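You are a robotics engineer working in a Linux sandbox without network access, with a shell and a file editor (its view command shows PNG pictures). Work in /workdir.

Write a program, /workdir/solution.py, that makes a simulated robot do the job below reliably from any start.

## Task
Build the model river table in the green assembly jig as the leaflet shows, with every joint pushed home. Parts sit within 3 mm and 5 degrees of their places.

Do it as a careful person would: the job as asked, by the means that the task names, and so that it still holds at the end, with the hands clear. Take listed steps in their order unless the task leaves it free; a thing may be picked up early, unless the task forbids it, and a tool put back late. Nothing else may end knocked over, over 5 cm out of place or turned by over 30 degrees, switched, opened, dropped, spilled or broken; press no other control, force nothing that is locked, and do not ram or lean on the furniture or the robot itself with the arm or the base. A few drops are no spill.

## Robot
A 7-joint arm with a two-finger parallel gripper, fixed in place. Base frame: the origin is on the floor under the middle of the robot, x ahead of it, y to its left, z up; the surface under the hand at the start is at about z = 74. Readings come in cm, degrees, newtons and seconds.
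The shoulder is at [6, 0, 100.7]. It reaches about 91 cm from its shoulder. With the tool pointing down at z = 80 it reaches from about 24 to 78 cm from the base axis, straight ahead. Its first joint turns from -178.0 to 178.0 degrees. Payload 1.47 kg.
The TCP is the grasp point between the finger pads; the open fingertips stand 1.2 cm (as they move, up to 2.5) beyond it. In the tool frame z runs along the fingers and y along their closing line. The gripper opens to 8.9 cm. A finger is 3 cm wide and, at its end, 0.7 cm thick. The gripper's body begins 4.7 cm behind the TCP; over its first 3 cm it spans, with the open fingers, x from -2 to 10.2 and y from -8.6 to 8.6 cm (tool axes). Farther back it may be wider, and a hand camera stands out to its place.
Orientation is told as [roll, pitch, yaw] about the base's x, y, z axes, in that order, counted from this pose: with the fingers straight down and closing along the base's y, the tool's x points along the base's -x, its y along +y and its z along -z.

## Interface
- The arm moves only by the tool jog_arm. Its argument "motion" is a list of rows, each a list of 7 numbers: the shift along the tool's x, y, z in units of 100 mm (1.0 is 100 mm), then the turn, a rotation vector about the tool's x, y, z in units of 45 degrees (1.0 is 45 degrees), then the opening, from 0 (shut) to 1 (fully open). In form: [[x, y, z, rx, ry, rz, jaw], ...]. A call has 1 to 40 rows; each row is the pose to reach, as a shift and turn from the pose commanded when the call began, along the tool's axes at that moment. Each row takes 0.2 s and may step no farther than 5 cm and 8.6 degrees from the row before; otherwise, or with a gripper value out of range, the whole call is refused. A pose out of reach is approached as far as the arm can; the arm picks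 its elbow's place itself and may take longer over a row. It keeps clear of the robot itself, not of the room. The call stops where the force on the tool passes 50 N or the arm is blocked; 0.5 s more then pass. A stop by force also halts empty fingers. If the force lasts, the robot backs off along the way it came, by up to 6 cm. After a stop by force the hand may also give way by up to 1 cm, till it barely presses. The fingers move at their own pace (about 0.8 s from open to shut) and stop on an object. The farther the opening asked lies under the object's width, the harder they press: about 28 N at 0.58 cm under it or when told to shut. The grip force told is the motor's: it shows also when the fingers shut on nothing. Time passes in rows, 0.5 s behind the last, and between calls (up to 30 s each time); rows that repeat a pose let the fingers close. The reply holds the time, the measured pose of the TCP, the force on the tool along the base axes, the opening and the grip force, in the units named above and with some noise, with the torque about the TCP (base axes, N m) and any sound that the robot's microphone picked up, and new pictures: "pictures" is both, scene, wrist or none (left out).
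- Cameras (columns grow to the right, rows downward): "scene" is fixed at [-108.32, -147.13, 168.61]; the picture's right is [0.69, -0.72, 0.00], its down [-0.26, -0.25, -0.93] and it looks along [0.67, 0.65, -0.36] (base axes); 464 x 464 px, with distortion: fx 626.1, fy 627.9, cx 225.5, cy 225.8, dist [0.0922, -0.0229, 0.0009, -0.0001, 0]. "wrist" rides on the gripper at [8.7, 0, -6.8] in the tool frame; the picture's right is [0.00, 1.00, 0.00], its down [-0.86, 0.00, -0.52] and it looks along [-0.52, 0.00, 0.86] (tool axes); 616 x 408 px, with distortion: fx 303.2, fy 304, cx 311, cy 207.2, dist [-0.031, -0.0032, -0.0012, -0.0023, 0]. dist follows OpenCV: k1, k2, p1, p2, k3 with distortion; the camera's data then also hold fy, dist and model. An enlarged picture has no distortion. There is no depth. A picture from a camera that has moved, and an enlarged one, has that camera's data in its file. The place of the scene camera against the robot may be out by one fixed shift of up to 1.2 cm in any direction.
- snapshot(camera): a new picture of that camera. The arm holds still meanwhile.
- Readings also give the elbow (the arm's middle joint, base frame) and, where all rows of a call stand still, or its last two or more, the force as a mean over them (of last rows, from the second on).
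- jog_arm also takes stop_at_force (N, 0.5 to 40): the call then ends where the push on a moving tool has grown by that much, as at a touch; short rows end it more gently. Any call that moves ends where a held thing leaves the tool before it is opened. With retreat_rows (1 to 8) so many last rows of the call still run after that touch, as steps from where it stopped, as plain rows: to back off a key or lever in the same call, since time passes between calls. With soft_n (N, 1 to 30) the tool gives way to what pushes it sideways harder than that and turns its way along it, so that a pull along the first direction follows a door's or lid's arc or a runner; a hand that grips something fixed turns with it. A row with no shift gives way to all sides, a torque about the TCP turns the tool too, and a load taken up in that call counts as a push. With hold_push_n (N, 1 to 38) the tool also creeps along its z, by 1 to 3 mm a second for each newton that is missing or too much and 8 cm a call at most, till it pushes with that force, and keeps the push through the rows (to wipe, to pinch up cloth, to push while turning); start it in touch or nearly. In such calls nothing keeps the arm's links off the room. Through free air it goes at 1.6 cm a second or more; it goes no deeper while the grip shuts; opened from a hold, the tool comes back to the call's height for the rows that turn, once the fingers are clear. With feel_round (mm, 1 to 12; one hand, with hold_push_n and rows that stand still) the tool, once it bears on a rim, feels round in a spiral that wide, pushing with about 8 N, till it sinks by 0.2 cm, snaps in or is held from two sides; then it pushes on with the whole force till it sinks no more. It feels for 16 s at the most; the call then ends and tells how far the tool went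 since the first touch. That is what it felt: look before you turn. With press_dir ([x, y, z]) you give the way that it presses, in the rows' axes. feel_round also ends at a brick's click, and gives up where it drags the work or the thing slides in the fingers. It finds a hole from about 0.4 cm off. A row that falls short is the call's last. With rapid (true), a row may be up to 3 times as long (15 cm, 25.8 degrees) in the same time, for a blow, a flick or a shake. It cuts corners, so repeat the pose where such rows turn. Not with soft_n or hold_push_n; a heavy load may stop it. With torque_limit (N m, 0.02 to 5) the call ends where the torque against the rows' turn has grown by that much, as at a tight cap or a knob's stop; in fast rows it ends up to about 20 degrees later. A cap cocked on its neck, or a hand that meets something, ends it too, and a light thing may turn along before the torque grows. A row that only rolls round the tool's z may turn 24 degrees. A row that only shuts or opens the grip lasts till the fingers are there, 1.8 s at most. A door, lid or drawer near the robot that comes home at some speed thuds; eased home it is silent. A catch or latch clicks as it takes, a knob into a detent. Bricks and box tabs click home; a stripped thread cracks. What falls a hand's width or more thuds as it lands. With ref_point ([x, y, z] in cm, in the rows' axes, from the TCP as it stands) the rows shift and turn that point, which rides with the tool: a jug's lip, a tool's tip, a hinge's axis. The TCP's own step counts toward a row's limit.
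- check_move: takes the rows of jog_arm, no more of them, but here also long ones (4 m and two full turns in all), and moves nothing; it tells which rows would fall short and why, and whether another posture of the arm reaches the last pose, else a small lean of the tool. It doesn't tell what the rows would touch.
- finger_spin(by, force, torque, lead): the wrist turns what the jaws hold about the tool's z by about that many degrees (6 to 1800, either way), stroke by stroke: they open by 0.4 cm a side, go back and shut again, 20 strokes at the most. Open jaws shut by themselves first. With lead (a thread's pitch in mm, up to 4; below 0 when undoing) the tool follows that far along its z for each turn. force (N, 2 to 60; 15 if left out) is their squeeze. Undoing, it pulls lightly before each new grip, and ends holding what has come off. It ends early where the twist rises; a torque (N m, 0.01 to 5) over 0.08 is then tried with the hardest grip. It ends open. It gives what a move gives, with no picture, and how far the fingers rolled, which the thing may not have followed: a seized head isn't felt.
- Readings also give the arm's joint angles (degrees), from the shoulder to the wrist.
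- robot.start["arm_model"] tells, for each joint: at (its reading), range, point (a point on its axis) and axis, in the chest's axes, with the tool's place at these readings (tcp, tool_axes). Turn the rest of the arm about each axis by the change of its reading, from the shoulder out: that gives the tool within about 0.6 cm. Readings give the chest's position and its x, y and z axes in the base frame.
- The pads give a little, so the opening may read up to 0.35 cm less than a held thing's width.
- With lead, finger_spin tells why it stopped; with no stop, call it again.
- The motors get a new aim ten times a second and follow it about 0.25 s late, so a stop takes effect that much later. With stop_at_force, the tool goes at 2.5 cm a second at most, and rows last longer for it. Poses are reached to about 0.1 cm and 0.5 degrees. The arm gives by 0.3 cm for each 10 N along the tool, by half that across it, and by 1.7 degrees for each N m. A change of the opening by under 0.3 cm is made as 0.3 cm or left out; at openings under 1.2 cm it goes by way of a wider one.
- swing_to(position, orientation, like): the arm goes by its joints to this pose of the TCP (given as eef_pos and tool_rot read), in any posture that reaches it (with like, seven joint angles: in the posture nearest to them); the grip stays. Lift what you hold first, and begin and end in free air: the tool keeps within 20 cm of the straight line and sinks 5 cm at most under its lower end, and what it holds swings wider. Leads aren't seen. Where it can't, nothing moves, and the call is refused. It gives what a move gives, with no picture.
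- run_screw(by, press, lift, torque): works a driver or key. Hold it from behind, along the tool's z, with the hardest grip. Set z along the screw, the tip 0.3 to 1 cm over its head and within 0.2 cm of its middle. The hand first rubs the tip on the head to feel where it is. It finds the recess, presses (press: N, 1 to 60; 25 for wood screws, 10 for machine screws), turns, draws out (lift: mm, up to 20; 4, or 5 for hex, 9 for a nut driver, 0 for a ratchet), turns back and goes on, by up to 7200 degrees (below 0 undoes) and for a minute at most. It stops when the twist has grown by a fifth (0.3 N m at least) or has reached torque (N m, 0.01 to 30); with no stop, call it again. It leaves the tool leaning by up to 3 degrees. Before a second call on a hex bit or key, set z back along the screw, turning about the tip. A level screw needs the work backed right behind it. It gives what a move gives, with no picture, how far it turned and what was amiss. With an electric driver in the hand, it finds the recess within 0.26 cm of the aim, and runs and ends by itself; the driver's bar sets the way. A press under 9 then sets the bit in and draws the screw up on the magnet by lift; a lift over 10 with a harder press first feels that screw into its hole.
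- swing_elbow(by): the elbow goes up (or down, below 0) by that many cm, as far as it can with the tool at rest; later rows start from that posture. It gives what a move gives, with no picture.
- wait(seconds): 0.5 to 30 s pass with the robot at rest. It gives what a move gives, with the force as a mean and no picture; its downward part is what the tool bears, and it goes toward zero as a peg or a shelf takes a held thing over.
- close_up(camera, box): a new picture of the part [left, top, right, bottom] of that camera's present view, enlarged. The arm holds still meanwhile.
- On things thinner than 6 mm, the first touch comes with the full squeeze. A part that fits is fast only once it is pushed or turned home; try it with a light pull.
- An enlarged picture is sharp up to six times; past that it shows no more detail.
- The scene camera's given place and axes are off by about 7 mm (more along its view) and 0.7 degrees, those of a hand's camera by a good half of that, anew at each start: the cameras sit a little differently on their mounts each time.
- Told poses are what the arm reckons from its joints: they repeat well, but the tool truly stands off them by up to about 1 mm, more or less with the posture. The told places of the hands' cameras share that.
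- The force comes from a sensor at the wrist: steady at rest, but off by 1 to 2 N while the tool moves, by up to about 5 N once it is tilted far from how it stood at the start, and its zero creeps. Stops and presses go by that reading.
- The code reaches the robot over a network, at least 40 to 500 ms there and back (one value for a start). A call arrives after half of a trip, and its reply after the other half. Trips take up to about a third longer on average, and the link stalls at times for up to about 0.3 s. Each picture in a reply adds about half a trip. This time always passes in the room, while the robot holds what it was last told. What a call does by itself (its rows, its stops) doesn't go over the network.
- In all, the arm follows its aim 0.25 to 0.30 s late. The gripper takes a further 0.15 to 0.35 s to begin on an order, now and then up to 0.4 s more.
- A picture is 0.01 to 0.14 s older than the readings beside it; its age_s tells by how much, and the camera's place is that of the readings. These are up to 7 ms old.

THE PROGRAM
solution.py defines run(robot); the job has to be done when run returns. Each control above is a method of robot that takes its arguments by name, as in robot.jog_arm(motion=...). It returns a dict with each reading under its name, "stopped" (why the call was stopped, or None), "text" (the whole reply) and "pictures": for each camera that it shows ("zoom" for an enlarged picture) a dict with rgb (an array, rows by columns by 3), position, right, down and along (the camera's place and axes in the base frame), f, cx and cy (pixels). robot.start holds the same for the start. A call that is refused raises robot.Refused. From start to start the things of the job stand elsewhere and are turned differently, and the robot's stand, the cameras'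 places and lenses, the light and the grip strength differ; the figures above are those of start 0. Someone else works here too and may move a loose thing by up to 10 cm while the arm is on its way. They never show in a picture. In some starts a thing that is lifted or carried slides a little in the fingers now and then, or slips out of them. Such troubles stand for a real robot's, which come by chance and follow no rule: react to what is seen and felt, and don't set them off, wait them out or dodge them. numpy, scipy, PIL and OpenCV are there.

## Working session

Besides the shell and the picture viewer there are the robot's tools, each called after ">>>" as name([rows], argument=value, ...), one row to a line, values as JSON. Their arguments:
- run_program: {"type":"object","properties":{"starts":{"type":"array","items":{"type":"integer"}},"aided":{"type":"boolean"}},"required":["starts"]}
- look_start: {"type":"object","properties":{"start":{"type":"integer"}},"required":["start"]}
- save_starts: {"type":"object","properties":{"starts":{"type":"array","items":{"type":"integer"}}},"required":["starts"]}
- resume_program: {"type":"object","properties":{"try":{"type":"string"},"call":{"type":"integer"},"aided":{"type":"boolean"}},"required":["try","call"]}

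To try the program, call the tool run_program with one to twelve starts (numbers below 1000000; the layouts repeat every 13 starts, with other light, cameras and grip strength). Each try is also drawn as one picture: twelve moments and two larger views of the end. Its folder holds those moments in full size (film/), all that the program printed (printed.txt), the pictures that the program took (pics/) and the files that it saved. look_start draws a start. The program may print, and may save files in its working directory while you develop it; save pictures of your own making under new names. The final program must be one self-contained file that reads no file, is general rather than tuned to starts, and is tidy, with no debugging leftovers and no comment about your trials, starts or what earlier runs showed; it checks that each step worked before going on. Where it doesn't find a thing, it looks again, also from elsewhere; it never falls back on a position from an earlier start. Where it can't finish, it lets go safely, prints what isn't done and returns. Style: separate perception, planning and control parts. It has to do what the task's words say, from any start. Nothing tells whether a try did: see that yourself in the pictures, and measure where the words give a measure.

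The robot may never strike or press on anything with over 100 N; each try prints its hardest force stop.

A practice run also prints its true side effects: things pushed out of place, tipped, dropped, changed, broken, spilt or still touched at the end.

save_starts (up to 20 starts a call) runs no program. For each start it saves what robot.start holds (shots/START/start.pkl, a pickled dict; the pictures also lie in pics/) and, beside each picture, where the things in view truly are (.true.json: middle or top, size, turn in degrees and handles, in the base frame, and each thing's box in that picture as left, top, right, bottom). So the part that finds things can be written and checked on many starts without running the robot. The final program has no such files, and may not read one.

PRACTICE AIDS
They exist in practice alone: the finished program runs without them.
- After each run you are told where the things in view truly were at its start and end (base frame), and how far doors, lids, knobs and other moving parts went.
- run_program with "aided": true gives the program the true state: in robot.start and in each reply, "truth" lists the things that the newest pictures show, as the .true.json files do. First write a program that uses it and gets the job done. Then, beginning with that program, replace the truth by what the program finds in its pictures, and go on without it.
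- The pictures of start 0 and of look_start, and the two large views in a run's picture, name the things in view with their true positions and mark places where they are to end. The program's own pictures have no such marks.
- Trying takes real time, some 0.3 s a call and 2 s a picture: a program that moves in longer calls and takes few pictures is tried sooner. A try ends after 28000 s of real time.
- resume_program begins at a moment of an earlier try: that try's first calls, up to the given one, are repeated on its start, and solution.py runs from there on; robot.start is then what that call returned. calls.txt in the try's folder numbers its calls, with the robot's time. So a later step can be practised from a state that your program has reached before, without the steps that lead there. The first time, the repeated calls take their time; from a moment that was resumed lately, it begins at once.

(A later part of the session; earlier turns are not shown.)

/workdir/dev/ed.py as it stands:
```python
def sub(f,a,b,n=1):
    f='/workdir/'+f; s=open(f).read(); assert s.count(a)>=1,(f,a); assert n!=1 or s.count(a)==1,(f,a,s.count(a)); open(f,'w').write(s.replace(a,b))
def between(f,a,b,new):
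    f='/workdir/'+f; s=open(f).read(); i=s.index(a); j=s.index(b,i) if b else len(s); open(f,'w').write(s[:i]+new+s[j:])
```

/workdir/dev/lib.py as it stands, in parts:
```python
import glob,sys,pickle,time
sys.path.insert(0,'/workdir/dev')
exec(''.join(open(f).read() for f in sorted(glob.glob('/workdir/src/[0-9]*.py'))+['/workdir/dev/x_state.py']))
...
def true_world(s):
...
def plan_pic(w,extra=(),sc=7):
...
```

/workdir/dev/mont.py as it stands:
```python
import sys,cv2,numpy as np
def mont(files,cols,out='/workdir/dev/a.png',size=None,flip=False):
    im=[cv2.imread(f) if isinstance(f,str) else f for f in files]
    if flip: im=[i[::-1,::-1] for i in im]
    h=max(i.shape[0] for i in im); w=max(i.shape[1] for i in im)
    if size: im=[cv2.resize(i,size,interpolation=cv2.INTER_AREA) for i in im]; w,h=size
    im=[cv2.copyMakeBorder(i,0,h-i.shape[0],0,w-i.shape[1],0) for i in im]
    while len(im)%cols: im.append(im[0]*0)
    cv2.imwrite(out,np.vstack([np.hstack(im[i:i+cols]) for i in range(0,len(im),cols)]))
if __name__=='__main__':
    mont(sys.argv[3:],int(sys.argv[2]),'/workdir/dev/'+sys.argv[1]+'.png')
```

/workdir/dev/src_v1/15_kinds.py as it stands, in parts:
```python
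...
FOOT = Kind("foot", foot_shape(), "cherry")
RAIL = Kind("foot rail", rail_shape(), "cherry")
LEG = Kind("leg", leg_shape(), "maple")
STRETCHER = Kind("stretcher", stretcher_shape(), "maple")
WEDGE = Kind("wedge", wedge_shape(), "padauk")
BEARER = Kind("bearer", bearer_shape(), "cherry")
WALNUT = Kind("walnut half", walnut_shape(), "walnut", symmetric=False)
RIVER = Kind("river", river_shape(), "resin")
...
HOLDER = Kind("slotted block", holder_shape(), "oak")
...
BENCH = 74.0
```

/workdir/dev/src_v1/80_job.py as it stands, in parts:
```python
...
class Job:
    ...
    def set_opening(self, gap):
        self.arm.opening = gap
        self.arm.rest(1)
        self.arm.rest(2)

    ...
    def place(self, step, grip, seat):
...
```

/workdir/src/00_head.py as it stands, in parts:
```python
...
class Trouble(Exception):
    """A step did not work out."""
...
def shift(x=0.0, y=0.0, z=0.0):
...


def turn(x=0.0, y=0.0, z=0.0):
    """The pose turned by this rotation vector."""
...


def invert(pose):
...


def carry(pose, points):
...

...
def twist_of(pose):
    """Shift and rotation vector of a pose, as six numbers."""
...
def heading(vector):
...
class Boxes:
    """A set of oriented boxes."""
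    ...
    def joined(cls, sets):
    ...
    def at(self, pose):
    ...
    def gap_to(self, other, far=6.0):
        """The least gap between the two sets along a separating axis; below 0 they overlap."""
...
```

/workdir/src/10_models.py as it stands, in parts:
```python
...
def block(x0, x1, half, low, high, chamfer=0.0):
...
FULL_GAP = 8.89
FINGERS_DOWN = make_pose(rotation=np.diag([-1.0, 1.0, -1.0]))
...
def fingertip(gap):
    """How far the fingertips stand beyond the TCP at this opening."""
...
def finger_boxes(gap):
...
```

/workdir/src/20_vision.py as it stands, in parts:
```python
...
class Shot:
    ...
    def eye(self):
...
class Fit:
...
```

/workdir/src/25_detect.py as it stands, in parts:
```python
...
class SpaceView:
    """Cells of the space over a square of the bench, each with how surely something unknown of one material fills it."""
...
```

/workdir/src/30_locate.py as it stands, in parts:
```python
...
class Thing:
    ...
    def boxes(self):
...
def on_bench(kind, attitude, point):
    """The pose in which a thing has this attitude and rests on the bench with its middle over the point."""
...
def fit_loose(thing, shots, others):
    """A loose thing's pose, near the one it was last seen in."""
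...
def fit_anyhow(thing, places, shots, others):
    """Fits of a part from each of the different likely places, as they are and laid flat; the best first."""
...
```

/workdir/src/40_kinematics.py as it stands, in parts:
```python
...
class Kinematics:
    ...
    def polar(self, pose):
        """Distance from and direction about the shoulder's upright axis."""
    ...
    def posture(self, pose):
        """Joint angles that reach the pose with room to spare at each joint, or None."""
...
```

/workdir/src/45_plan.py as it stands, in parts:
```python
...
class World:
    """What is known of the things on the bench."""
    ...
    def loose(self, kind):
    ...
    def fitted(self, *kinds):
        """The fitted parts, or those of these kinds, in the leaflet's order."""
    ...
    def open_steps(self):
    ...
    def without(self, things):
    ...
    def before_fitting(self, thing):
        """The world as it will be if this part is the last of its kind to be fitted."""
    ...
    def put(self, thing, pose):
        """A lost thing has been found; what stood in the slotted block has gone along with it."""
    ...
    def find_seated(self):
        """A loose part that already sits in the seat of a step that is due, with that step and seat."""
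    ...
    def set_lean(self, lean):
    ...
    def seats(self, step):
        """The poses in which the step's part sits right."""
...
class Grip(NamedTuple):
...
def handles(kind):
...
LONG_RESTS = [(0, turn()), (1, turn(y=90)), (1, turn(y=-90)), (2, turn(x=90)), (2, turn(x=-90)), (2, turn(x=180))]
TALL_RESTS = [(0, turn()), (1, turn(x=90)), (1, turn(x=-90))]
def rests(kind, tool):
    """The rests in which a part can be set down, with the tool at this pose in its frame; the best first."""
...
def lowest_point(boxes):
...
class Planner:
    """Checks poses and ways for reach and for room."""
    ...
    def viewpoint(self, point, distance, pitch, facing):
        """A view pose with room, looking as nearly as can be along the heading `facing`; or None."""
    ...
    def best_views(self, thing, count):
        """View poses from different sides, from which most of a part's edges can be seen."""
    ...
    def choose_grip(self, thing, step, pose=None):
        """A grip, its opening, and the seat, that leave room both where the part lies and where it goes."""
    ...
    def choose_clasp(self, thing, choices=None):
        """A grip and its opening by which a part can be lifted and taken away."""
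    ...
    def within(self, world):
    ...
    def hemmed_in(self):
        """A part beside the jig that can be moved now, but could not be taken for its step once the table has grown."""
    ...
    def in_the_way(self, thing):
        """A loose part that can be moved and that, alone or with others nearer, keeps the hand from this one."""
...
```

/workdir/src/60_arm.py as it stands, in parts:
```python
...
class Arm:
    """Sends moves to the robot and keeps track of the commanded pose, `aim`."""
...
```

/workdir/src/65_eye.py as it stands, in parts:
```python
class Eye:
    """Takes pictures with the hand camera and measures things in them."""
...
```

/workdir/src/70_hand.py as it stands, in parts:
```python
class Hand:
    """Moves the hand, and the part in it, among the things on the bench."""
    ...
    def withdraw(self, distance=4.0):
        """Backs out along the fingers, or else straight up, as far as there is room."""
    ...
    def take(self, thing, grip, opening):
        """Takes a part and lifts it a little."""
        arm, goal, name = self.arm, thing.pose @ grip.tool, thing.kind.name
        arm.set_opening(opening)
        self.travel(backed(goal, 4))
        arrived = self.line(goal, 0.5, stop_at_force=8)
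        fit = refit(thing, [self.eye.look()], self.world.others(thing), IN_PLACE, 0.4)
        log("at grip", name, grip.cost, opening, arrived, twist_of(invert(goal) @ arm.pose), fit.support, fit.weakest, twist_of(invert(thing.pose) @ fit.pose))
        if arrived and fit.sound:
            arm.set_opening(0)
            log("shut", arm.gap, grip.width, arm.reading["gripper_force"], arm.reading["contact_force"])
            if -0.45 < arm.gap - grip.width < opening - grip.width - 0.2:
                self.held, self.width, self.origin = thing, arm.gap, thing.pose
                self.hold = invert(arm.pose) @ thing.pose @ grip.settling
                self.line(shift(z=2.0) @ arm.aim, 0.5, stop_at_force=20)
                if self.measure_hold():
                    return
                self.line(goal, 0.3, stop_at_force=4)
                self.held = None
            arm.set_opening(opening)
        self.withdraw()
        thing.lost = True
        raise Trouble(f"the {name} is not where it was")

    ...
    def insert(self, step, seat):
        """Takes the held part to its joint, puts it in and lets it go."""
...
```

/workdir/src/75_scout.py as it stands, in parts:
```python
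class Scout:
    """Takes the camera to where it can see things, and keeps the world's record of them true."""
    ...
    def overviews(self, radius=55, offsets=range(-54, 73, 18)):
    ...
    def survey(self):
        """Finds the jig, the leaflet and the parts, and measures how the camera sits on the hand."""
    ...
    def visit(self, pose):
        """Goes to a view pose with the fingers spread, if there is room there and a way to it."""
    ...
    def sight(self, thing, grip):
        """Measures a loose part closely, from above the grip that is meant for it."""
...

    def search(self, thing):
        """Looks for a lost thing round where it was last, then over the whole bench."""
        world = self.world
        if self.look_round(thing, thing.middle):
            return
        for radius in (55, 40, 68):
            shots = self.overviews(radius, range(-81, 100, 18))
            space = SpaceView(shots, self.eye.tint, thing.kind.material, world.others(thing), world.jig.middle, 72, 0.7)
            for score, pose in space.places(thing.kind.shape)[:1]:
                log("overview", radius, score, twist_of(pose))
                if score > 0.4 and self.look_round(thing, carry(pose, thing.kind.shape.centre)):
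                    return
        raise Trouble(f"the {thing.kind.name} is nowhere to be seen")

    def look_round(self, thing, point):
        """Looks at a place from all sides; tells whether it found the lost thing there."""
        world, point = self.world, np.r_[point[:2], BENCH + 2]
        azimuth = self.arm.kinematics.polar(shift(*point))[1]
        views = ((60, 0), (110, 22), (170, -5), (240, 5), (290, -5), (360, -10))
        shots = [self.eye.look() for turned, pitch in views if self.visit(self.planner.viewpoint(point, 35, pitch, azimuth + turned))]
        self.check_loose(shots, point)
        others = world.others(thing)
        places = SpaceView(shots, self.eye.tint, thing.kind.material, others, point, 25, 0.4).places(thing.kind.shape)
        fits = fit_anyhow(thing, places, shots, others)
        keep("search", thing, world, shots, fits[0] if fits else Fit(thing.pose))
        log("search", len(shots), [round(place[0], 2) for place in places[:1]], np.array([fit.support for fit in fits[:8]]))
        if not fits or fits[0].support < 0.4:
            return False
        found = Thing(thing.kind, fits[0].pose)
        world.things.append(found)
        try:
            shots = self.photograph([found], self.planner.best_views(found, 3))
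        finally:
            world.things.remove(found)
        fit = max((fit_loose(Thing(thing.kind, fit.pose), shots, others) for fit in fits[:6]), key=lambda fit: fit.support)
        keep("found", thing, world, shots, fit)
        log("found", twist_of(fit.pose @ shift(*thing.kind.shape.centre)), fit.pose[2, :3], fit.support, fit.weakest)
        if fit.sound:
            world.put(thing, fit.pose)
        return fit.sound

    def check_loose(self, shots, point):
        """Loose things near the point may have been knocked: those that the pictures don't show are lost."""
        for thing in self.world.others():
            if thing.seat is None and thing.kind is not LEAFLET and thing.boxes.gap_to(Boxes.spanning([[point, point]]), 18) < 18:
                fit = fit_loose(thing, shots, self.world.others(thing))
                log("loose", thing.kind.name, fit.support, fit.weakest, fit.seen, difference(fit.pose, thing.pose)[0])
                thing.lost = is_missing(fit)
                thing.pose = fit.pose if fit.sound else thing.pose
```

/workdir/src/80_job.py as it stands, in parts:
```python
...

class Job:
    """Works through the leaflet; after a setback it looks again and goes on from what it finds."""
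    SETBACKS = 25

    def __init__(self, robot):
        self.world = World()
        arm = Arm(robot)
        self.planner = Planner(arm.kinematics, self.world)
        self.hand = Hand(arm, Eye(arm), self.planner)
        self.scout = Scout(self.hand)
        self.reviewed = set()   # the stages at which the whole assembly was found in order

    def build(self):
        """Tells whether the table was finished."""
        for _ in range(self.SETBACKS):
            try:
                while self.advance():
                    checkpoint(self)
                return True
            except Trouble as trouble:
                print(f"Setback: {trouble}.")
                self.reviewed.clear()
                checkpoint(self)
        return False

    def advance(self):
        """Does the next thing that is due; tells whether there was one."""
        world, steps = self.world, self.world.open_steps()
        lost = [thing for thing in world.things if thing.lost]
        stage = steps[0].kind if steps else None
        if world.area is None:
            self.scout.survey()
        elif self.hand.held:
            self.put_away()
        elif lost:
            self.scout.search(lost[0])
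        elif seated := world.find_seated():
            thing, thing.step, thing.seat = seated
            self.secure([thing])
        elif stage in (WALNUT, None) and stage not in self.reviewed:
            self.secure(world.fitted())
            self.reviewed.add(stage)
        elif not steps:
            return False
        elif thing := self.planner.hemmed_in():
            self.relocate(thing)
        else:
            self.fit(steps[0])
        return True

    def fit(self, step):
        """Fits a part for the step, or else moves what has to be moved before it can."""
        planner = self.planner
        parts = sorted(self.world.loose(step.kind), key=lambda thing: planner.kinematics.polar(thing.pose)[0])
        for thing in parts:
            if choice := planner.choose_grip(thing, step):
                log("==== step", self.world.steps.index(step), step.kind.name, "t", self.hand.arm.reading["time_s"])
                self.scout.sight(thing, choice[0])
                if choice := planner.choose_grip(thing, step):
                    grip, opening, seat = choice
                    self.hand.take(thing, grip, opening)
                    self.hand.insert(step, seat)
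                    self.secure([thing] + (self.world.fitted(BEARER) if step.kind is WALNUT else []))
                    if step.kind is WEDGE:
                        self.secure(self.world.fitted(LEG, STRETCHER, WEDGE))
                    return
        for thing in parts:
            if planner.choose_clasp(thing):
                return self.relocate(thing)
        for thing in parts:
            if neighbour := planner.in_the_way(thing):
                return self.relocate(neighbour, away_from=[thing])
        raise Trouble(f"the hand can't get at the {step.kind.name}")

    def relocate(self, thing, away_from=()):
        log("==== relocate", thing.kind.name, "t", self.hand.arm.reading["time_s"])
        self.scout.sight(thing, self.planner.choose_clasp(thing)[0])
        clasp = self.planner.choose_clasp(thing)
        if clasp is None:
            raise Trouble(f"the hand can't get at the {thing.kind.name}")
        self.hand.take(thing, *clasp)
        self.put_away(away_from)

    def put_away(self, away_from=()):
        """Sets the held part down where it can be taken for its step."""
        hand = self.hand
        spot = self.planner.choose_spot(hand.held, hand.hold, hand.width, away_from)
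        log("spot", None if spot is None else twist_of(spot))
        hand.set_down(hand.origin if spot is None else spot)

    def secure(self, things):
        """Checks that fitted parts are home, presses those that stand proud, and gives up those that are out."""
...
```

```bash
cd /workdir; cat > /tmp/e5.py <<'E'
import sys; sys.path.insert(0,'/workdir/dev')
from ed import *
L='src/30_locate.py'; P='src/45_plan.py'; H='src/70_hand.py'; S='src/75_scout.py'; J='src/80_job.py'
between(S,'    def search(self, thing):','    def check_loose(','''    def search(self, thing):
        """Looks for a lost thing round where it was last, then over the whole bench."""
        world = self.world
        self.look_round(thing.middle)
        for radius in (55, 40, 68):
            if thing.lost:
                shots = self.overviews(radius, range(-81, 100, 18))
                space = SpaceView(shots, self.eye.tint, thing.kind.material, world.others(thing), world.jig.middle, 72, 0.7)
                for score, pose in space.places(thing.kind.shape)[:1]:
                    log("overview", radius, score, twist_of(pose))
                    if score > 0.4:
                        self.look_round(carry(pose, thing.kind.shape.centre))
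        if thing.lost:
            raise Trouble(f"the {thing.kind.name} is nowhere to be seen")

    def look_round(self, point):
        """Looks at a place from all sides, for whatever is lost."""
        point = np.r_[point[:2], BENCH + 2]
        azimuth = self.arm.kinematics.polar(shift(*point))[1]
        views = ((60, 0), (110, 22), (170, -5), (240, 5), (290, -5), (360, -10))
        shots = [self.eye.look() for turned, pitch in views if self.visit(self.planner.viewpoint(point, 35, pitch, azimuth + turned))]
        self.check_loose(shots, point)
        for thing in sorted(self.world.things, key=lambda thing: thing.kind is not HOLDER):
            if thing.lost:
                self.recognise(thing, shots, point)

    def recognise(self, thing, shots, point):
        """If the pictures seem to show a lost thing near the point, it is measured from close by."""
        world, others = self.world, self.world.others(thing)
        places = SpaceView(shots, self.eye.tint, thing.kind.material, others, point, 25, 0.4).places(thing.kind.shape)
        fits = fit_anyhow(thing, places, shots, others)
        keep("search", thing, world, shots, fits[0] if fits else Fit(thing.pose))
        log("search", thing.kind.name, len(shots), [round(place[0], 2) for place in places[:1]], np.array([fit.support for fit in fits[:8]]))
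        if not fits or fits[0].support < 0.4:
            return
        found = Thing(thing.kind, fits[0].pose)
        world.things.append(found)
        try:
            shots = self.photograph([found], self.planner.best_views(found, 3))
        finally:
            world.things.remove(found)
        fit = max((fit_loose(Thing(thing.kind, fit.pose), shots, others) for fit in fits[:6]), key=lambda fit: fit.support)
        keep("found", thing, world, shots, fit)
        log("found", twist_of(fit.pose @ shift(*thing.kind.shape.centre)), fit.pose[2, :3], fit.support, fit.weakest)
        if fit.sound:
            world.put(thing, fit.pose)

''')
sub(H,'''            arm.set_opening(opening)
        self.withdraw()
''','''            arm.set_opening(opening)
        elif fit.sound:
            self.world.block(finger_boxes(opening).at(goal), arm.pose[2, 3] - goal[2, 3])
        self.withdraw()
''') if False else None
between(J,'class Job:','    def fit(self, step):','''class Job:
    """Works through the leaflet; after a setback it looks again and goes on from what it finds."""
    SETBACKS = 25
    MOVES = 8                   # of one part from place to place on the bench

    def __init__(self, robot):
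        self.world = World()
        arm = Arm(robot)
        self.planner = Planner(arm.kinematics, self.world)
        self.hand = Hand(arm, Eye(arm), self.planner)
        self.scout = Scout(self.hand)
        self.review_due = False     # all fitted parts have to be looked over before the work goes on

    def build(self):
        """Tells whether the table was finished."""
        for _ in range(self.SETBACKS):
            try:
                while self.advance():
                    checkpoint(self)
                return True
            except Trouble as trouble:
                print(f"Setback: {trouble}.")
                checkpoint(self)
        return False

    def advance(self):
        """Does the next thing that is due; tells whether there was one."""
        world, steps = self.world, self.world.open_steps()
        lost = [thing for thing in world.things if thing.lost]
        if world.area is None:
            self.scout.survey()
        elif self.hand.held:
            self.put_away()
        elif lost:
            self.scout.search(lost[0])
        elif steps and (seated := world.find_seated()):
            thing, thing.step, thing.seat = seated
            self.review_due = True
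        elif self.review_due and world.fitted():
            self.secure(world.fitted())
            self.review_due = False
        elif not steps:
            return False
        elif thing := self.planner.hemmed_in():
            self.relocate(thing)
        else:
            self.fit(steps[0])
        return True

''')
between(J,'    def fit(self, step):','    def put_away(','''    def fit(self, step):
        """Fits a part for the step, or else moves what has to be moved before it can."""
        world, planner = self.world, self.planner
        parts = sorted(world.loose(step.kind), key=lambda thing: planner.kinematics.polar(thing.pose)[0])
        for thing in parts:
            if choice := planner.choose_grip(thing, step):
                log("==== step", self.world.steps.index(step), step.kind.name, "t", self.hand.arm.reading["time_s"])
                self.scout.sight(thing, choice[0])
                if choice := planner.choose_grip(thing, step):
                    grip, opening, seat = choice
                    self.hand.take(thing, grip, opening)
                    self.review_due = True
                    self.hand.insert(step, seat)
                    self.secure([thing] + (world.fitted(BEARER) if step.kind is WALNUT else []))
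                    self.review_due = step.kind in (WEDGE, BEARER, RIVER) and (step.kind is WEDGE or not world.loose(step.kind))
                    return
        for thing in parts:
            if planner.choose_clasp(thing):
                return self.relocate(thing)
        for thing in parts:
            if neighbour := planner.in_the_way(thing):
                return self.relocate(neighbour, away_from=[thing])
        raise Trouble(f"the hand can't get at the {step.kind.name}")

    def relocate(self, thing, away_from=()):
        log("==== relocate", thing.kind.name, "t", self.hand.arm.reading["time_s"])
        thing.moves += 1
        self.scout.sight(thing, self.planner.choose_clasp(thing)[0])
        clasp = self.planner.choose_clasp(thing)
        if clasp is None or thing.moves > self.MOVES:
            raise Trouble(f"the {thing.kind.name} can't be brought to where it can be taken")
        log("clasp", clasp[0].cost, clasp[1], (thing.pose @ clasp[0].tool)[:3, 2], clasp[0].tool[:3, 3])
        self.hand.take(thing, *clasp)
        self.put_away(away_from)

''')
E
python3 /tmp/e5.py
cat > dev/plansim.py <<'E'
# planning-only simulation of the job
from lib import *
import traceback
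VERB=False
def log(*a):
    if VERB and (str(a[0]).startswith('====') or a[0] in('spot','clasp')): print('  ',*a)
def keep(*a): pass
def checkpoint(j): pass
import lib
lib.log=log; lib.keep=keep; lib.checkpoint=checkpoint
class FArm(Arm):
    def __init__(s,k): s.kinematics=k; s.aim=shift(45,-10,115)@FINGERS_DOWN; s.opening=FULL_GAP; s.reading={'time_s':0,'gripper_force':0,'contact_force':0}; s.w=0; s.bad=0
    pose=property(lambda s:s.aim)
    gap=property(lambda s:max(s.opening,s.w))
    def send(s,poses,**o):
        for p in poses[-1:]:
            if s.kinematics.posture(p) is None: s.bad+=1; print('   UNREACHABLE',twist_of(p))
        s.aim=poses[-1]; return True
    def swing(s,g): s.aim=g; return True
    def raise_elbow(s,a): return True
class FEye:
    def look(s): return None
    def photograph(s,*a,**k): return []
class FHand(Hand):
    def measure_hold(s): return True
    def take(s,thing,grip,opening): s.arm.w=0; so=s.arm.set_opening; s.arm.set_opening=lambda g:(setattr(s.arm,'w',grip.width if g==0 else 0),so(g)); Hand.take(s,thing,grip,opening); del s.arm.set_opening
    def release(s): s.arm.w=0; return Hand.release(s)
    def start_wedge(s,step,seat):
        Hand.start_wedge(s,step,seat); return True
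def okfit(thing,*a,**k): return Fit(thing.pose if thing.seat is None else thing.seat,1,1,100,np.zeros(6))
lib.refit=okfit; lib.fit_loose=okfit; lib.fit_in_place=okfit
class FScout(Scout):
    def measure_lean(s,shots):
        w=s.world
        w.set_lean((-4 if w.fitted(WALNUT)[0].step.seat[1,3]>0 else 4) if len(w.fitted(WALNUT))==1 else 0)
def job(s):
    w,pl=true_world(s); j=Job.__new__(Job); j.world=w; j.planner=pl; j.hand=FHand(FArm(pl.kinematics),FEye(),pl); j.scout=FScout(j.hand); j.review_due=False; j.SETBACKS=1
    return j
if __name__=='__main__':
    for s in map(int,sys.argv[1:]):
        t=time.time(); j=job(s); r=j.build()
        print(s,r,[(x.kind.name,x.moves) for x in j.world.things if x.moves],round(time.time()-t),flush=True)
E
cd dev; (python3 plansim.py 3 0 1 2 5 6 > /tmp/p1.txt 2>&1 &  python3 plansim.py 4 10 7 8 9 11 > /tmp/p2.txt 2>&1; wait); cat /tmp/p1.txt /tmp/p2.txt
```

```text
Setback: there is no view of the walnut half.
3 False [('walnut half', 1)] 2
Setback: there is no view of the foot.
0 False [] 1
Setback: there is no view of the foot.
1 False [] 1
Setback: there is no view of the foot.
2 False [] 1
Setback: there is no view of the foot.
5 False [] 1
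Setback: there is no view of the foot.
6 False [] 1
Setback: there is no view of the foot.
4 False [('foot', 1)] 1
Setback: there is no view of the foot.
10 False [] 1
Setback: there is no view of the foot.
7 False [] 1
Setback: there is no view of the foot.
8 False [] 1
Setback: there is no view of the foot.
9 False [] 1
Setback: there is no view of the foot.
11 False [] 1
```

```bash
cd /workdir/dev; sed -i 's/s.aim=shift(45,-10,115)@FINGERS_DOWN/s.aim=shift(45,-10,110)@turn(z=90)@FINGERS_DOWN/' plansim.py;  (python3 plansim.py 3 0 1 2 5 6 > /tmp/p1.txt 2>&1 &  python3 plansim.py 4 10 7 8 9 11 > /tmp/p2.txt 2>&1; wait); cat /tmp/p1.txt /tmp/p2.txt
```

```text
3 True [('walnut half', 1), ('bearer', 1)] 8
0 True [] 6
1 True [] 6
2 True [] 5
5 True [('foot', 1), ('leg', 1), ('leg', 1)] 50
6 True [] 6
4 True [('foot', 1), ('bearer', 1), ('bearer', 1), ('walnut half', 1)] 13
10 True [('bearer', 1), ('bearer', 1)] 13
7 True [] 5
8 True [] 5
9 True [] 5
11 True [] 5
```

```bash
cd /workdir/dev; cat > t26.py <<'E'
from lib import *
ims=[]
for s in (5,4,3):
    w,pl=true_world(s); ims.append(plan_pic(w,sc=5))
    for t in w.parts():
        steps=[x for x in w.steps if x.kind is t.kind]
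        later=pl.within(w.before_fitting(t)); 
        g=[later.choose_grip(t,x) for x in steps]
        if not g[-1]: print(s,t.kind.name,t.middle,round(t.boxes.gap_to(w.jig.boxes,30),1),[x and x[0].cost for x in g],[bool(pl.choose_grip(t,x)) for x in steps])
mont(ims,3)
E
python3 t26.py
```

```text
5 foot [84.8 34.9 75.3] 13.3 [None, None] [False, False]
4 foot [56.3 17.3 75.3] 5.5 [None, None] [False, False]
4 bearer [82.7   4.8  75.55] 28.3 [None, None] [False, False]
4 bearer [60.3  40.5  75.55] 0.3 [None, None] [True, True]
4 walnut half [27.2 81.4 74.8] 26.1 [None, None] [False, False]
3 walnut half [33.5 41.2 74.8] -0.1 [None, None] [True, True]
3 bearer [85.3   1.2  75.55] 30 [None, None] [False, False]
```

View /workdir/dev/a.png

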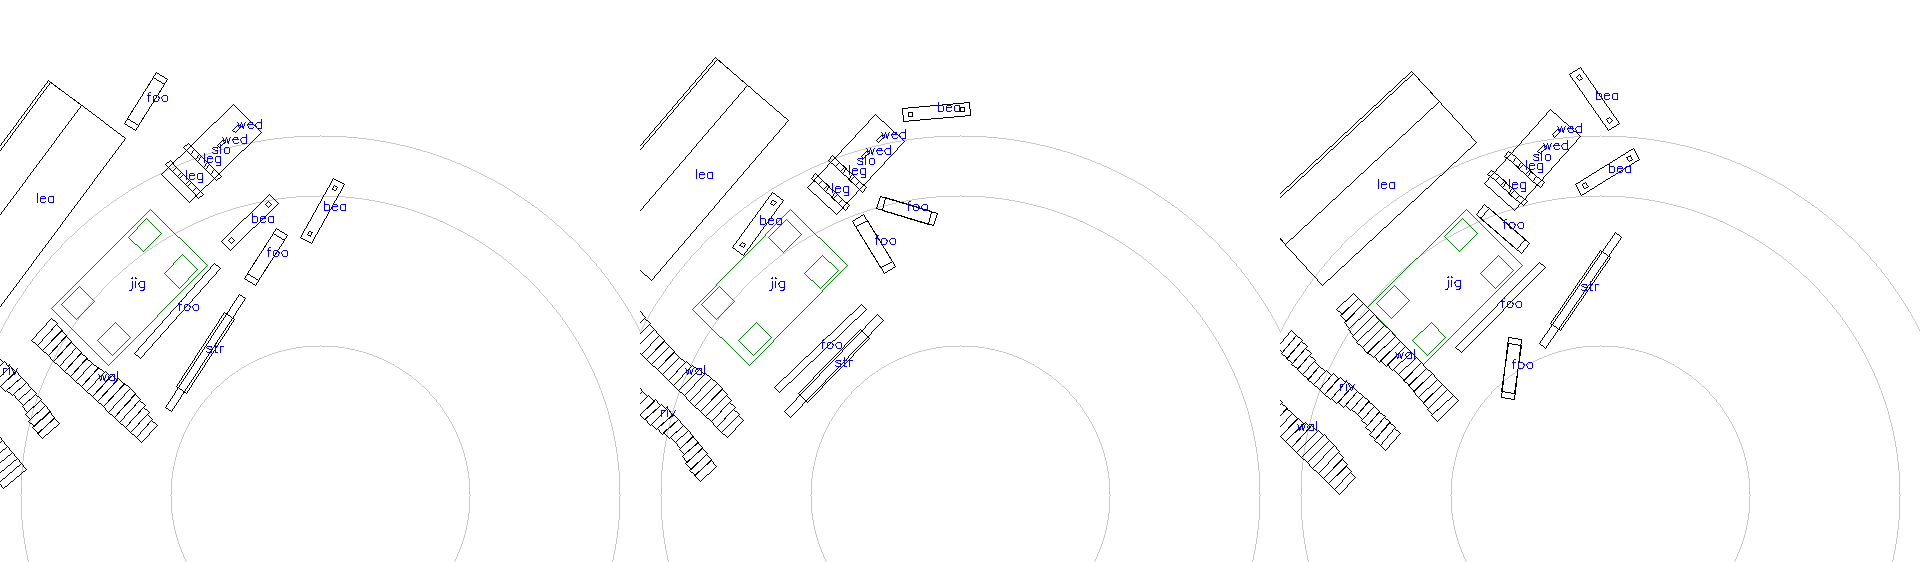

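```bash
cd /workdir/dev; cat > dropsim.py <<'E'
from plansim import *
import plansim
def trial(seed,verb=False):
    rng=np.random.default_rng(seed); s=int(rng.choice([0,1,2,6,7,8,9,11,3,10])); k=int(rng.integers(13))
    j=job(s); w=j.world
    for step in w.steps[:k]:
        t=w.loose(step.kind)[0]; t.step=step; t.seat=t.pose=w.seats(step)[0]
    if k==11: w.set_lean(-4)
    kind=w.steps[k].kind; t=w.loose(kind)[0]
    atts=[turn(x=90),turn(x=-90)]+([turn(x=180),turn()] if kind not in(LEG,WEDGE) else [])
    if kind in (WALNUT,RIVER): atts=[turn(x=180),turn()]
    if kind is BEARER: atts=[turn(x=90),turn(x=-90),turn()]
    a=int(rng.integers(len(atts))); start=t.middle
    while True:
        u=rng.random(); p=start*(1-u)+w.jig.middle*u+rng.normal(size=3)*4
        pose=on_bench(kind,turn(z=rng.random()*360)@atts[a],p)
        for lift in (0,0.9):
            b=kind.shape.boxes.at(shift(z=lift)@pose)
            if b.gap_to(Boxes.joined(x.boxes for x in w.others(t)))>-0.02: break
        else: continue
        break
    t.pose=shift(z=lift)@pose; p0=t.pose
    plansim.VERB=verb; t0=time.time(); ok=True; n=len(w.open_steps())
    try:
        while t.seat is None and j.advance(): pass
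    except Trouble as e: ok=str(e)
    print(seed,'lay',s,'k',k,kind.name,'up',p0[2,:3].round(),'gap',round(kind.shape.boxes.at(p0).gap_to(w.jig.boxes,30),1),ok,'moves',t.moves,[(x.kind.name,x.moves) for x in w.things if x.moves and x is not t],round(time.time()-t0),flush=True)
    return j,t,p0
if __name__=='__main__':
    for seed in range(int(sys.argv[1]),int(sys.argv[2])): trial(seed,len(sys.argv)>3)
E
(timeout 550 python3 dropsim.py 0 25 > /tmp/p1.txt 2>&1 &  timeout 550 python3 dropsim.py 25 50 > /tmp/p2.txt 2>&1; wait); cat /tmp/p1.txt /tmp/p2.txt
```

```text
0 lay 3 k 8 bearer up [ 0. -1.  0.] gap 23.7 the bearer can't be brought to where it can be taken moves 9 [('walnut half', 1)] 196
1 lay 7 k 6 wedge up [ 0. -1.  0.] gap 4.8 True moves 1 [] 2
2 lay 3 k 3 leg up [0. 1. 0.] gap -0.0 True moves 1 [('walnut half', 1)] 4
3 lay 3 k 1 foot up [0. 1. 0.] gap 5.1 the foot can't be brought to where it can be taken moves 9 [('walnut half', 1)] 92
4 lay 11 k 12 river up [0. 0. 1.] gap 8.3 True moves 0 [] 1
25 lay 8 k 2 foot rail up [0. 0. 1.] gap 0.0 True moves 0 [] 0
26 lay 3 k 6 wedge up [ 0. -1.  0.] gap 15.2 True moves 2 [('walnut half', 1)] 5
27 lay 0 k 9 bearer up [0. 1. 0.] gap 21.4 the bearer can't be brought to where it can be taken moves 9 [] 382
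28 lay 9 k 11 walnut half up [ 0.  0. -1.] gap 0.0 there is no clear way moves 1 [] 59
```

```bash
cd /workdir/dev; cat > t27.py <<'E'
from lib import *
w,pl=true_world(0)
for kind in (FOOT,RAIL,STRETCHER,BEARER,WALNUT,RIVER,LEG,WEDGE):
  for tips,att in (TALL_RESTS if kind in(LEG,WEDGE) else LONG_RESTS)[1:]:
    t=Thing(kind,on_bench(kind,turn(z=30)@att,np.array([45,0.])))
    p=pl.within(w.without(w.things)); t0=time.time()
    c=p.choose_clasp(t)
    if c:
        g=c[0]; tool=t.pose@g.tool; tip=carry(g.tool,(0,0,fingertip(g.width)))
        print(kind.name,att[2,:3].round(),tips,'->',rests(kind,g.shut)[0][0],round(g.cost,1),'lean',round(np.degrees(np.arcsin(tool[2,0]))),'w',round(g.width,2),'tip',tip,round(time.time()-t0,1))
    else: print(kind.name,att[2,:3].round(),None)
E
python3 t27.py
```

```text
foot [-1.  0.  0.] 1 -> 1 30.7 lean 0 w 2.6 tip [-1.1  0.   1.3] 0.9
foot [1. 0. 0.] 1 -> 1 30.7 lean 0 w 2.6 tip [1.1 0.  1.3] 0.9
foot [0. 1. 0.] 2 -> 1 33.5 lean -42 w 2.6 tip [-2.943  0.437  1.3  ] 0.2
foot [ 0. -1.  0.] 2 -> 1 33.5 lean -42 w 2.6 tip [-1.457 -0.437  1.3  ] 0.2
foot [ 0.  0. -1.] 2 -> 1 32.8 lean -42 w 2.6 tip [-0.743  0.     0.863] 0.4
foot rail [-1.  0.  0.] 1 -> 1 32.2 lean 0 w 1.6 tip [-5.4    0.     1.025] 1.2
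foot rail [1. 0. 0.] 1 -> 1 32.2 lean 0 w 1.6 tip [5.4   0.    1.025] 1.2
foot rail [0. 1. 0.] 2 -> 1 33.8 lean 42 w 2.05 tip [0.743 0.537 1.025] 0.5
foot rail [ 0. -1.  0.] 2 -> 1 33.8 lean 42 w 2.05 tip [ 0.743 -0.537  1.025] 0.4
foot rail [ 0.  0. -1.] 2 -> 1 33.8 lean 42 w 1.6 tip [0.743 0.    0.263] 0.4
stretcher [-1.  0.  0.] 1 -> 1 32.8 lean -42 w 2.4 tip [0.063 0.    1.843] 1.3
stretcher [1. 0. 0.] 1 -> 1 32.8 lean -42 w 2.4 tip [-0.063 -0.     1.843] 1.2
stretcher [0. 1. 0.] 2 -> 1 32.8 lean 42 w 2.2 tip [0.743 0.337 1.1  ] 0.4
stretcher [ 0. -1.  0.] 2 -> 1 32.8 lean 42 w 2.2 tip [ 0.743 -0.337  1.1  ] 0.4
stretcher [ 0.  0. -1.] 2 -> 1 32.8 lean 42 w 2.4 tip [0.743 0.    0.863] 0.4
bearer [-1.  0.  0.] 1 -> 1 30.9 lean 0 w 2.6 tip [-1.4  0.   0.8] 1.1
bearer [1. 0. 0.] 1 -> 1 30.9 lean 0 w 2.6 tip [1.4 0.  0.8] 1.1
bearer [0. 1. 0.] 2 -> 1 32.8 lean -42 w 1.6 tip [-0.743  0.437  0.8  ] 0.3
bearer [ 0. -1.  0.] 2 -> 1 32.8 lean -42 w 1.6 tip [ 0.743 -0.437  0.8  ] 0.3
bearer [ 0.  0. -1.] 2 -> 1 33.0 lean -42 w 2.6 tip [-0.743  0.     0.863] 0.4
walnut half [-1.  0.  0.] 1 -> 1 34.4 lean -52 w 1.6 tip [ 2.679 -0.902  0.8  ] 1.1
walnut half [1. 0. 0.] 1 -> 1 33.7 lean -42 w 4.97 tip [ 2.737 -0.286  1.543] 0.8
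walnut half [0. 1. 0.] 2 -> 1 33.8 lean 42 w 1.6 tip [3.543 1.337 0.8  ] 0.3
walnut half [ 0. -1.  0.] 2 -> 1 33.8 lean 42 w 1.6 tip [ 3.543 -1.91   0.8  ] 0.3
walnut half [ 0.  0. -1.] 2 -> 1 34.7 lean 42 w 4.97 tip [ 3.543 -0.286  0.263] 0.3
river [-1.  0.  0.] 1 -> 1 33.5 lean -52 w 1.6 tip [-0.513 -0.616  0.8  ] 0.5
river [1. 0. 0.] 1 -> 1 33.5 lean -52 w 1.6 tip [0.513 0.616 0.8  ] 0.5
river [0. 1. 0.] 2 -> 1 32.8 lean 42 w 1.6 tip [0.743 1.381 0.8  ] 0.2
river [ 0. -1.  0.] 2 -> 1 32.8 lean 42 w 1.6 tip [ 0.743 -1.381  0.8  ] 0.2
river [ 0.  0. -1.] 2 -> 1 36.8 lean 42 w 4.26 tip [ 0.729  0.142 -0.557] 0.2
leg [0. 1. 0.] 1 -> 0 6.2 lean 52 w 5.6 tip [-0.     0.841  2.984] 0.2
leg [ 0. -1.  0.] 1 -> 0 6.2 lean 52 w 5.6 tip [ 0.    -0.841  2.984] 0.3
wedge [0. 1. 0.] 1 -> 0 7.2 lean 42 w 1.52 tip [-0.     0.907  3.157] 0.1
wedge [ 0. -1.  0.] 1 -> 0 7.2 lean 42 w 1.52 tip [ 0.    -0.907  3.157] 0.2
```

```bash
cd /workdir; cat > /tmp/e6.py <<'E'
import sys; sys.path.insert(0,'/workdir/dev')
from ed import *
P='src/45_plan.py'
between(P,'def clasps(thing, askew=True):','def lowest_point(','''def clasps_from_above(kind, pose, askew):
    """Grips on the handles of a part in this pose, with the hand leaning and, if allowed, turned and rolled askew."""
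    back, centre = invert(pose), carry(pose, kind.shape.centre)
    skews, rolls = ((0, -12, 12, -24, 24, -36, 36), (0, -8, 8, -16, 16)) if askew else ((0,), (0,))
    for handle in handles(kind):
        frame, width = pose @ handle.frame, handle.size[1]
        middle, across = frame[:3, 3], frame[:3, 1]
        if abs(across[2]) > 0.6:
            continue
        top = middle[2] + np.abs(frame[2, :3]) @ (handle.size[0], 0, handle.size[2]) / 2
        lever = np.linalg.norm(np.cross(middle - centre, across))
        for half, skew, roll in itertools.product((0, 180), skews, rolls):
            square = turn(z=heading(across) - 90) @ turn(x=np.degrees(np.arcsin(across[2]))) @ turn(z=half)
            closing = turn(z=skew) @ square @ turn(x=roll)
            settling = back @ shift(*middle) @ closing @ invert(square) @ shift(*-middle) @ pose
            for lean in (0, -12, 12, -22, 22, -32, 32, -42, 42, -48, 48, -52, 52):
                attitude = closing @ turn(y=lean)
                reached = rests(kind, back @ square @ turn(y=lean) @ FINGERS_DOWN)
                corners = carry(attitude, [[(x, y * width / 2, 0) for x in (-1.55, 1.55)] for y in (-1, 1)])
                contact = carry(attitude, (np.clip(lean / 20, -1, 1), 0, 0))
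                tool = shift(*(middle - contact)[:2], top - corners[..., 2].min(1).max()) @ attitude @ FINGERS_DOWN @ shift(z=-fingertip(width))
                for rank, depth in enumerate((1.9, 1.3, 0.98, 0.75, 0.48) if reached else ()):
                    cost = 30 * reached[0][0] + abs(lean) / 15 + abs(skew) / 10 + abs(roll) / 5 + lever / 3 + rank
                    yield Grip(cost, back @ shift(z=-depth) @ tool, width, settling)


def clasps(thing, askew=True):
    """Ways to take a part only to move it: first those that get it nearest to upright, and of them the least askew."""
    found = list(clasps_from_above(thing.kind, thing.pose, askew))
    if thing.pose[2, 2] < 0.5 and thing.kind not in (LEG, WEDGE):
        found += [grip for grip in clasps_from_above(thing.kind, np.eye(4), False) if thing.pose[2] @ grip.tool[:, 2] < -0.6]
    return sorted(found, key=lambda grip: grip.cost)


''')
E
python3 /tmp/e6.py; cd dev; python3 t27.py
```

```text
foot [-1.  0.  0.] 1 -> 0 2.8 lean -48 w 2.6 tip [ 0.743 -0.     1.737] 0.6
foot [1. 0. 0.] 1 -> 0 2.8 lean -48 w 2.6 tip [-0.743  0.     1.737] 0.6
foot [0. 1. 0.] 2 -> 1 33.5 lean -42 w 2.6 tip [-2.943  0.437  1.3  ] 0.2
foot [ 0. -1.  0.] 2 -> 1 33.5 lean -42 w 2.6 tip [-1.457 -0.437  1.3  ] 0.3
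foot [ 0.  0. -1.] 2 -> 1 32.8 lean -42 w 2.6 tip [-0.743  0.     0.863] 0.4
foot rail [-1.  0.  0.] 1 -> 0 3.8 lean -48 w 1.6 tip [ 0.743 -0.     1.787] 0.8
foot rail [1. 0. 0.] 1 -> 0 3.8 lean -48 w 1.6 tip [-0.743  0.     1.787] 0.8
foot rail [0. 1. 0.] 2 -> 1 33.8 lean 42 w 2.05 tip [0.743 0.537 1.025] 0.5
foot rail [ 0. -1.  0.] 2 -> 1 33.8 lean 42 w 2.05 tip [ 0.743 -0.537  1.025] 0.5
foot rail [ 0.  0. -1.] 2 -> 1 33.8 lean 42 w 1.6 tip [0.743 0.    0.263] 0.5
stretcher [-1.  0.  0.] 1 -> 0 2.8 lean -48 w 2.4 tip [ 0.743 -0.     1.337] 0.8
stretcher [1. 0. 0.] 1 -> 0 2.8 lean -48 w 2.4 tip [-0.743  0.     1.337] 0.8
stretcher [0. 1. 0.] 2 -> 1 32.8 lean 42 w 2.2 tip [0.743 0.337 1.1  ] 0.5
stretcher [ 0. -1.  0.] 2 -> 1 32.8 lean 42 w 2.2 tip [ 0.743 -0.337  1.1  ] 0.5
stretcher [ 0.  0. -1.] 2 -> 1 32.8 lean 42 w 2.4 tip [0.743 0.    0.863] 0.5
bearer [-1.  0.  0.] 1 -> 0 4.0 lean -48 w 2.6 tip [ 0.743 -0.     1.337] 0.6
bearer [1. 0. 0.] 1 -> 0 4.0 lean -48 w 2.6 tip [-0.743  0.     1.337] 0.6
bearer [0. 1. 0.] 2 -> 1 32.8 lean -42 w 1.6 tip [-0.743  0.437  0.8  ] 0.2
bearer [ 0. -1.  0.] 2 -> 1 32.8 lean -42 w 1.6 tip [ 0.743 -0.437  0.8  ] 0.4
bearer [ 0.  0. -1.] 2 -> 1 33.0 lean -42 w 2.6 tip [-0.743  0.     0.863] 0.5
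walnut half [-1.  0.  0.] 1 -> 0 4.7 lean -48 w 4.97 tip [ 3.543 -0.286  1.337] 0.5
walnut half [1. 0. 0.] 1 -> 0 4.7 lean -48 w 4.97 tip [ 2.057 -0.286  1.337] 0.5
walnut half [0. 1. 0.] 2 -> 1 33.8 lean 42 w 1.6 tip [3.543 1.337 0.8  ] 0.3
walnut half [ 0. -1.  0.] 2 -> 1 33.8 lean 42 w 1.6 tip [ 3.543 -1.91   0.8  ] 0.3
walnut half [ 0.  0. -1.] 2 -> 1 34.7 lean 42 w 4.97 tip [ 3.543 -0.286  0.263] 0.3
river [-1.  0.  0.] 1 -> 0 6.8 lean -47 w 4.26 tip [0.729 0.142 2.157] 0.2
river [1. 0. 0.] 1 -> 0 6.8 lean -47 w 4.26 tip [-0.729 -0.142  2.157] 0.2
river [0. 1. 0.] 2 -> 1 32.8 lean 42 w 1.6 tip [0.743 1.381 0.8  ] 0.2
river [ 0. -1.  0.] 2 -> 1 32.8 lean 42 w 1.6 tip [ 0.743 -1.381  0.8  ] 0.2
river [ 0.  0. -1.] 2 -> 1 36.8 lean 42 w 4.26 tip [ 0.729  0.142 -0.557] 0.2
leg [0. 1. 0.] 1 -> 0 5.9 lean 48 w 5.6 tip [-0.     0.772  2.931] 0.3
leg [ 0. -1.  0.] 1 -> 0 5.9 lean 48 w 5.6 tip [ 0.    -0.772  2.931] 0.3
wedge [0. 1. 0.] 1 -> 0 7.2 lean 42 w 1.52 tip [-0.     0.907  3.157] 0.1
wedge [ 0. -1.  0.] 1 -> 0 7.2 lean 42 w 1.52 tip [ 0.    -0.907  3.157] 0.1
```

```bash
cd /workdir/dev; (timeout 500 python3 dropsim.py 0 25 > /tmp/p1.txt 2>&1 &  timeout 500 python3 dropsim.py 25 50 > /tmp/p2.txt 2>&1; wait); cat /tmp/p1.txt /tmp/p2.txt
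```

```text
0 lay 3 k 8 bearer up [ 0. -1.  0.] gap 23.7 True moves 2 [('walnut half', 1)] 7
1 lay 7 k 6 wedge up [ 0. -1.  0.] gap 4.8 True moves 1 [] 2
2 lay 3 k 3 leg up [0. 1. 0.] gap -0.0 True moves 1 [('walnut half', 1)] 4
3 lay 3 k 1 foot up [0. 1. 0.] gap 5.1 True moves 2 [('walnut half', 1)] 6
4 lay 11 k 12 river up [0. 0. 1.] gap 8.3 True moves 0 [] 0
5 lay 9 k 10 walnut half up [ 0.  0. -1.] gap 0.0 True moves 2 [] 8
6 lay 7 k 6 wedge up [ 0. -1.  0.] gap 0.3 the hand can't get at the wedge moves 0 [] 8
7 lay 10 k 8 bearer up [0. 0. 1.] gap 30 True moves 1 [] 2
8 lay 11 k 4 leg up [0. 1. 0.] gap -0.0 True moves 2 [] 6
9 lay 7 k 11 walnut half up [0. 0. 1.] gap -0.0 True moves 1 [] 4
10 lay 11 k 12 river up [ 0.  0. -1.] gap 4.9 there is no view of the river moves 2 [] 6
11 lay 1 k 1 foot up [0. 0. 1.] gap 1.0 True moves 0 [] 0
12 lay 9 k 3 leg up [ 0. -1.  0.] gap 2.4 True moves 1 [] 2
13 lay 3 k 11 walnut half up [0. 0. 1.] gap 0.0 True moves 0 [] 0
14 lay 1 k 10 walnut half up [0. 0. 1.] gap 0.0 True moves 0 [] 0
15 lay 10 k 9 bearer up [0. 0. 1.] gap 7.1 True moves 0 [] 0
16 lay 8 k 7 wedge up [ 0. -1.  0.] gap 19.5 True moves 2 [] 3
17 lay 11 k 10 walnut half up [ 0.  0. -1.] gap 0.4 True moves 2 [] 9
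18 lay 3 k 5 stretcher up [0. 1. 0.] gap 0.0 True moves 2 [('walnut half', 1)] 8
19 lay 8 k 5 stretcher up [ 0. -1.  0.] gap 5.2 True moves 2 [] 7
20 lay 3 k 3 leg up [0. 1. 0.] gap 4.3 True moves 2 [('walnut half', 1)] 7
21 lay 6 k 10 walnut half up [ 0.  0. -1.] gap 21.0 True moves 2 [] 6
22 lay 11 k 4 leg up [ 0. -1.  0.] gap -0.0 True moves 1 [] 3
23 lay 0 k 9 bearer up [ 0. -1.  0.] gap 21.3 True moves 2 [] 5
24 lay 6 k 4 leg up [ 0. -1.  0.] gap 6.6 True moves 1 [] 2
25 lay 8 k 2 foot rail up [0. 0. 1.] gap 0.0 True moves 0 [] 0
26 lay 3 k 6 wedge up [ 0. -1.  0.] gap 15.2 True moves 2 [('walnut half', 1)] 6
27 lay 0 k 9 bearer up [0. 1. 0.] gap 21.4 True moves 2 [] 5
28 lay 9 k 11 walnut half up [ 0.  0. -1.] gap 0.0 True moves 2 [] 9
29 lay 10 k 0 foot up [ 0.  0. -1.] gap 0.0 True moves 2 [] 5
30 lay 1 k 3 leg up [ 0. -1.  0.] gap -0.0 True moves 2 [] 6
31 lay 8 k 11 walnut half up [ 0.  0. -1.] gap -0.0 True moves 2 [] 7
32 lay 3 k 2 foot rail up [0. 0. 1.] gap 0.0 True moves 0 [('walnut half', 1)] 2
33 lay 3 k 5 stretcher up [ 0. -1.  0.] gap 6.0 True moves 2 [('walnut half', 1)] 7
34 lay 0 k 0 foot up [0. 1. 0.] gap 0.0 True moves 2 [] 6
35 lay 1 k 4 leg up [ 0. -1.  0.] gap -0.0 True moves 1 [] 2
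36 lay 6 k 2 foot rail up [ 0. -1.  0.] gap 0.0 True moves 2 [] 6
37 lay 1 k 9 bearer up [ 0. -1.  0.] gap 1.9 True moves 2 [] 6
38 lay 2 k 6 wedge up [0. 1. 0.] gap -0.0 the hand can't get at the wedge moves 0 [] 7
39 lay 10 k 6 wedge up [0. 1. 0.] gap 15.0 the hand can't get at the wedge moves 0 [] 5
40 lay 8 k 9 bearer up [0. 1. 0.] gap 5.2 True moves 2 [] 5
41 lay 9 k 12 river up [0. 0. 1.] gap 4.7 True moves 1 [] 4
42 lay 0 k 10 walnut half up [0. 0. 1.] gap 1.9 True moves 0 [] 1
43 lay 8 k 8 bearer up [ 0. -1.  0.] gap 26.0 True moves 2 [] 5
44 lay 9 k 1 foot up [0. 0. 1.] gap 0.0 True moves 0 [] 0
45 lay 10 k 7 wedge up [ 0. -1.  0.] gap -0.0 the hand can't get at the wedge moves 0 [] 6
46 lay 8 k 11 walnut half up [ 0.  0. -1.] gap 6.7 True moves 2 [] 6
47 lay 0 k 9 bearer up [ 0. -1.  0.] gap 11.4 True moves 2 [] 5
48 lay 1 k 5 stretcher up [ 0. -1.  0.] gap 1.0 True moves 2 [] 11
49 lay 0 k 4 leg up [ 0. -1.  0.] gap -0.0 True moves 1 [] 3
```

```bash
cd /workdir/dev; cat > t28.py <<'E'
from dropsim import *
ims=[]
for seed in (6,38,39,45,10):
    j,t,p0=trial(seed,True); print(twist_of(invert(j.world.jig.pose)@t.pose@shift(*t.kind.shape.centre)), t.middle)
    im=plan_pic(j.world,[t.boxes],sc=12); c=np.array([(64-t.middle[1])*12,(105-t.middle[0])*12]).astype(int)
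    im=cv2.copyMakeBorder(im,300,300,300,300,cv2.BORDER_CONSTANT); ims.append(im[c[1]:c[1]+600,c[0]:c[0]+600])
mont(ims,3)
E
python3 t28.py
```

```text
   ==== step 6 wedge t 0
6 lay 7 k 6 wedge up [ 0. -1.  0.] gap 0.3 the hand can't get at the wedge moves 0 [] 8
[ 16.169   5.311  -0.55  -88.415  19.765 -19.765] [ 55.923 -22.914  74.35 ]
   ==== step 6 wedge t 0
38 lay 2 k 6 wedge up [0. 1. 0.] gap -0.0 the hand can't get at the wedge moves 0 [] 8
[  14.234    0.894    0.35     8.056 -123.414 -123.414] [58.231 28.715 75.25 ]
   ==== step 6 wedge t 0
39 lay 10 k 6 wedge up [0. 1. 0.] gap 15.0 the hand can't get at the wedge moves 0 [] 5
[31.708 -4.554 -0.55  64.604 76.112 76.112] [63.353  9.017 74.35 ]
45 lay 10 k 7 wedge up [ 0. -1.  0.] gap -0.0 the hand can't get at the wedge moves 0 [] 6
[  3.394   2.561   0.35  -70.16  -67.896  67.896] [48.347 34.06  75.25 ]
   ==== relocate river t 0
   clasp 36.8 6.0600000000000005 [ 0.644  0.181 -0.743] [ 0.818  0.159 -2.308]
   spot [ 43.279  29.263  89.    -82.52  -59.645 -82.52 ]
   ==== relocate river t 0
10 lay 11 k 12 river up [ 0.  0. -1.] gap 4.9 there is no view of the river moves 2 [] 6
[-26.971  -7.183  14.1   -14.184 -89.186 -14.184] [43.53  30.022 89.   ]
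```

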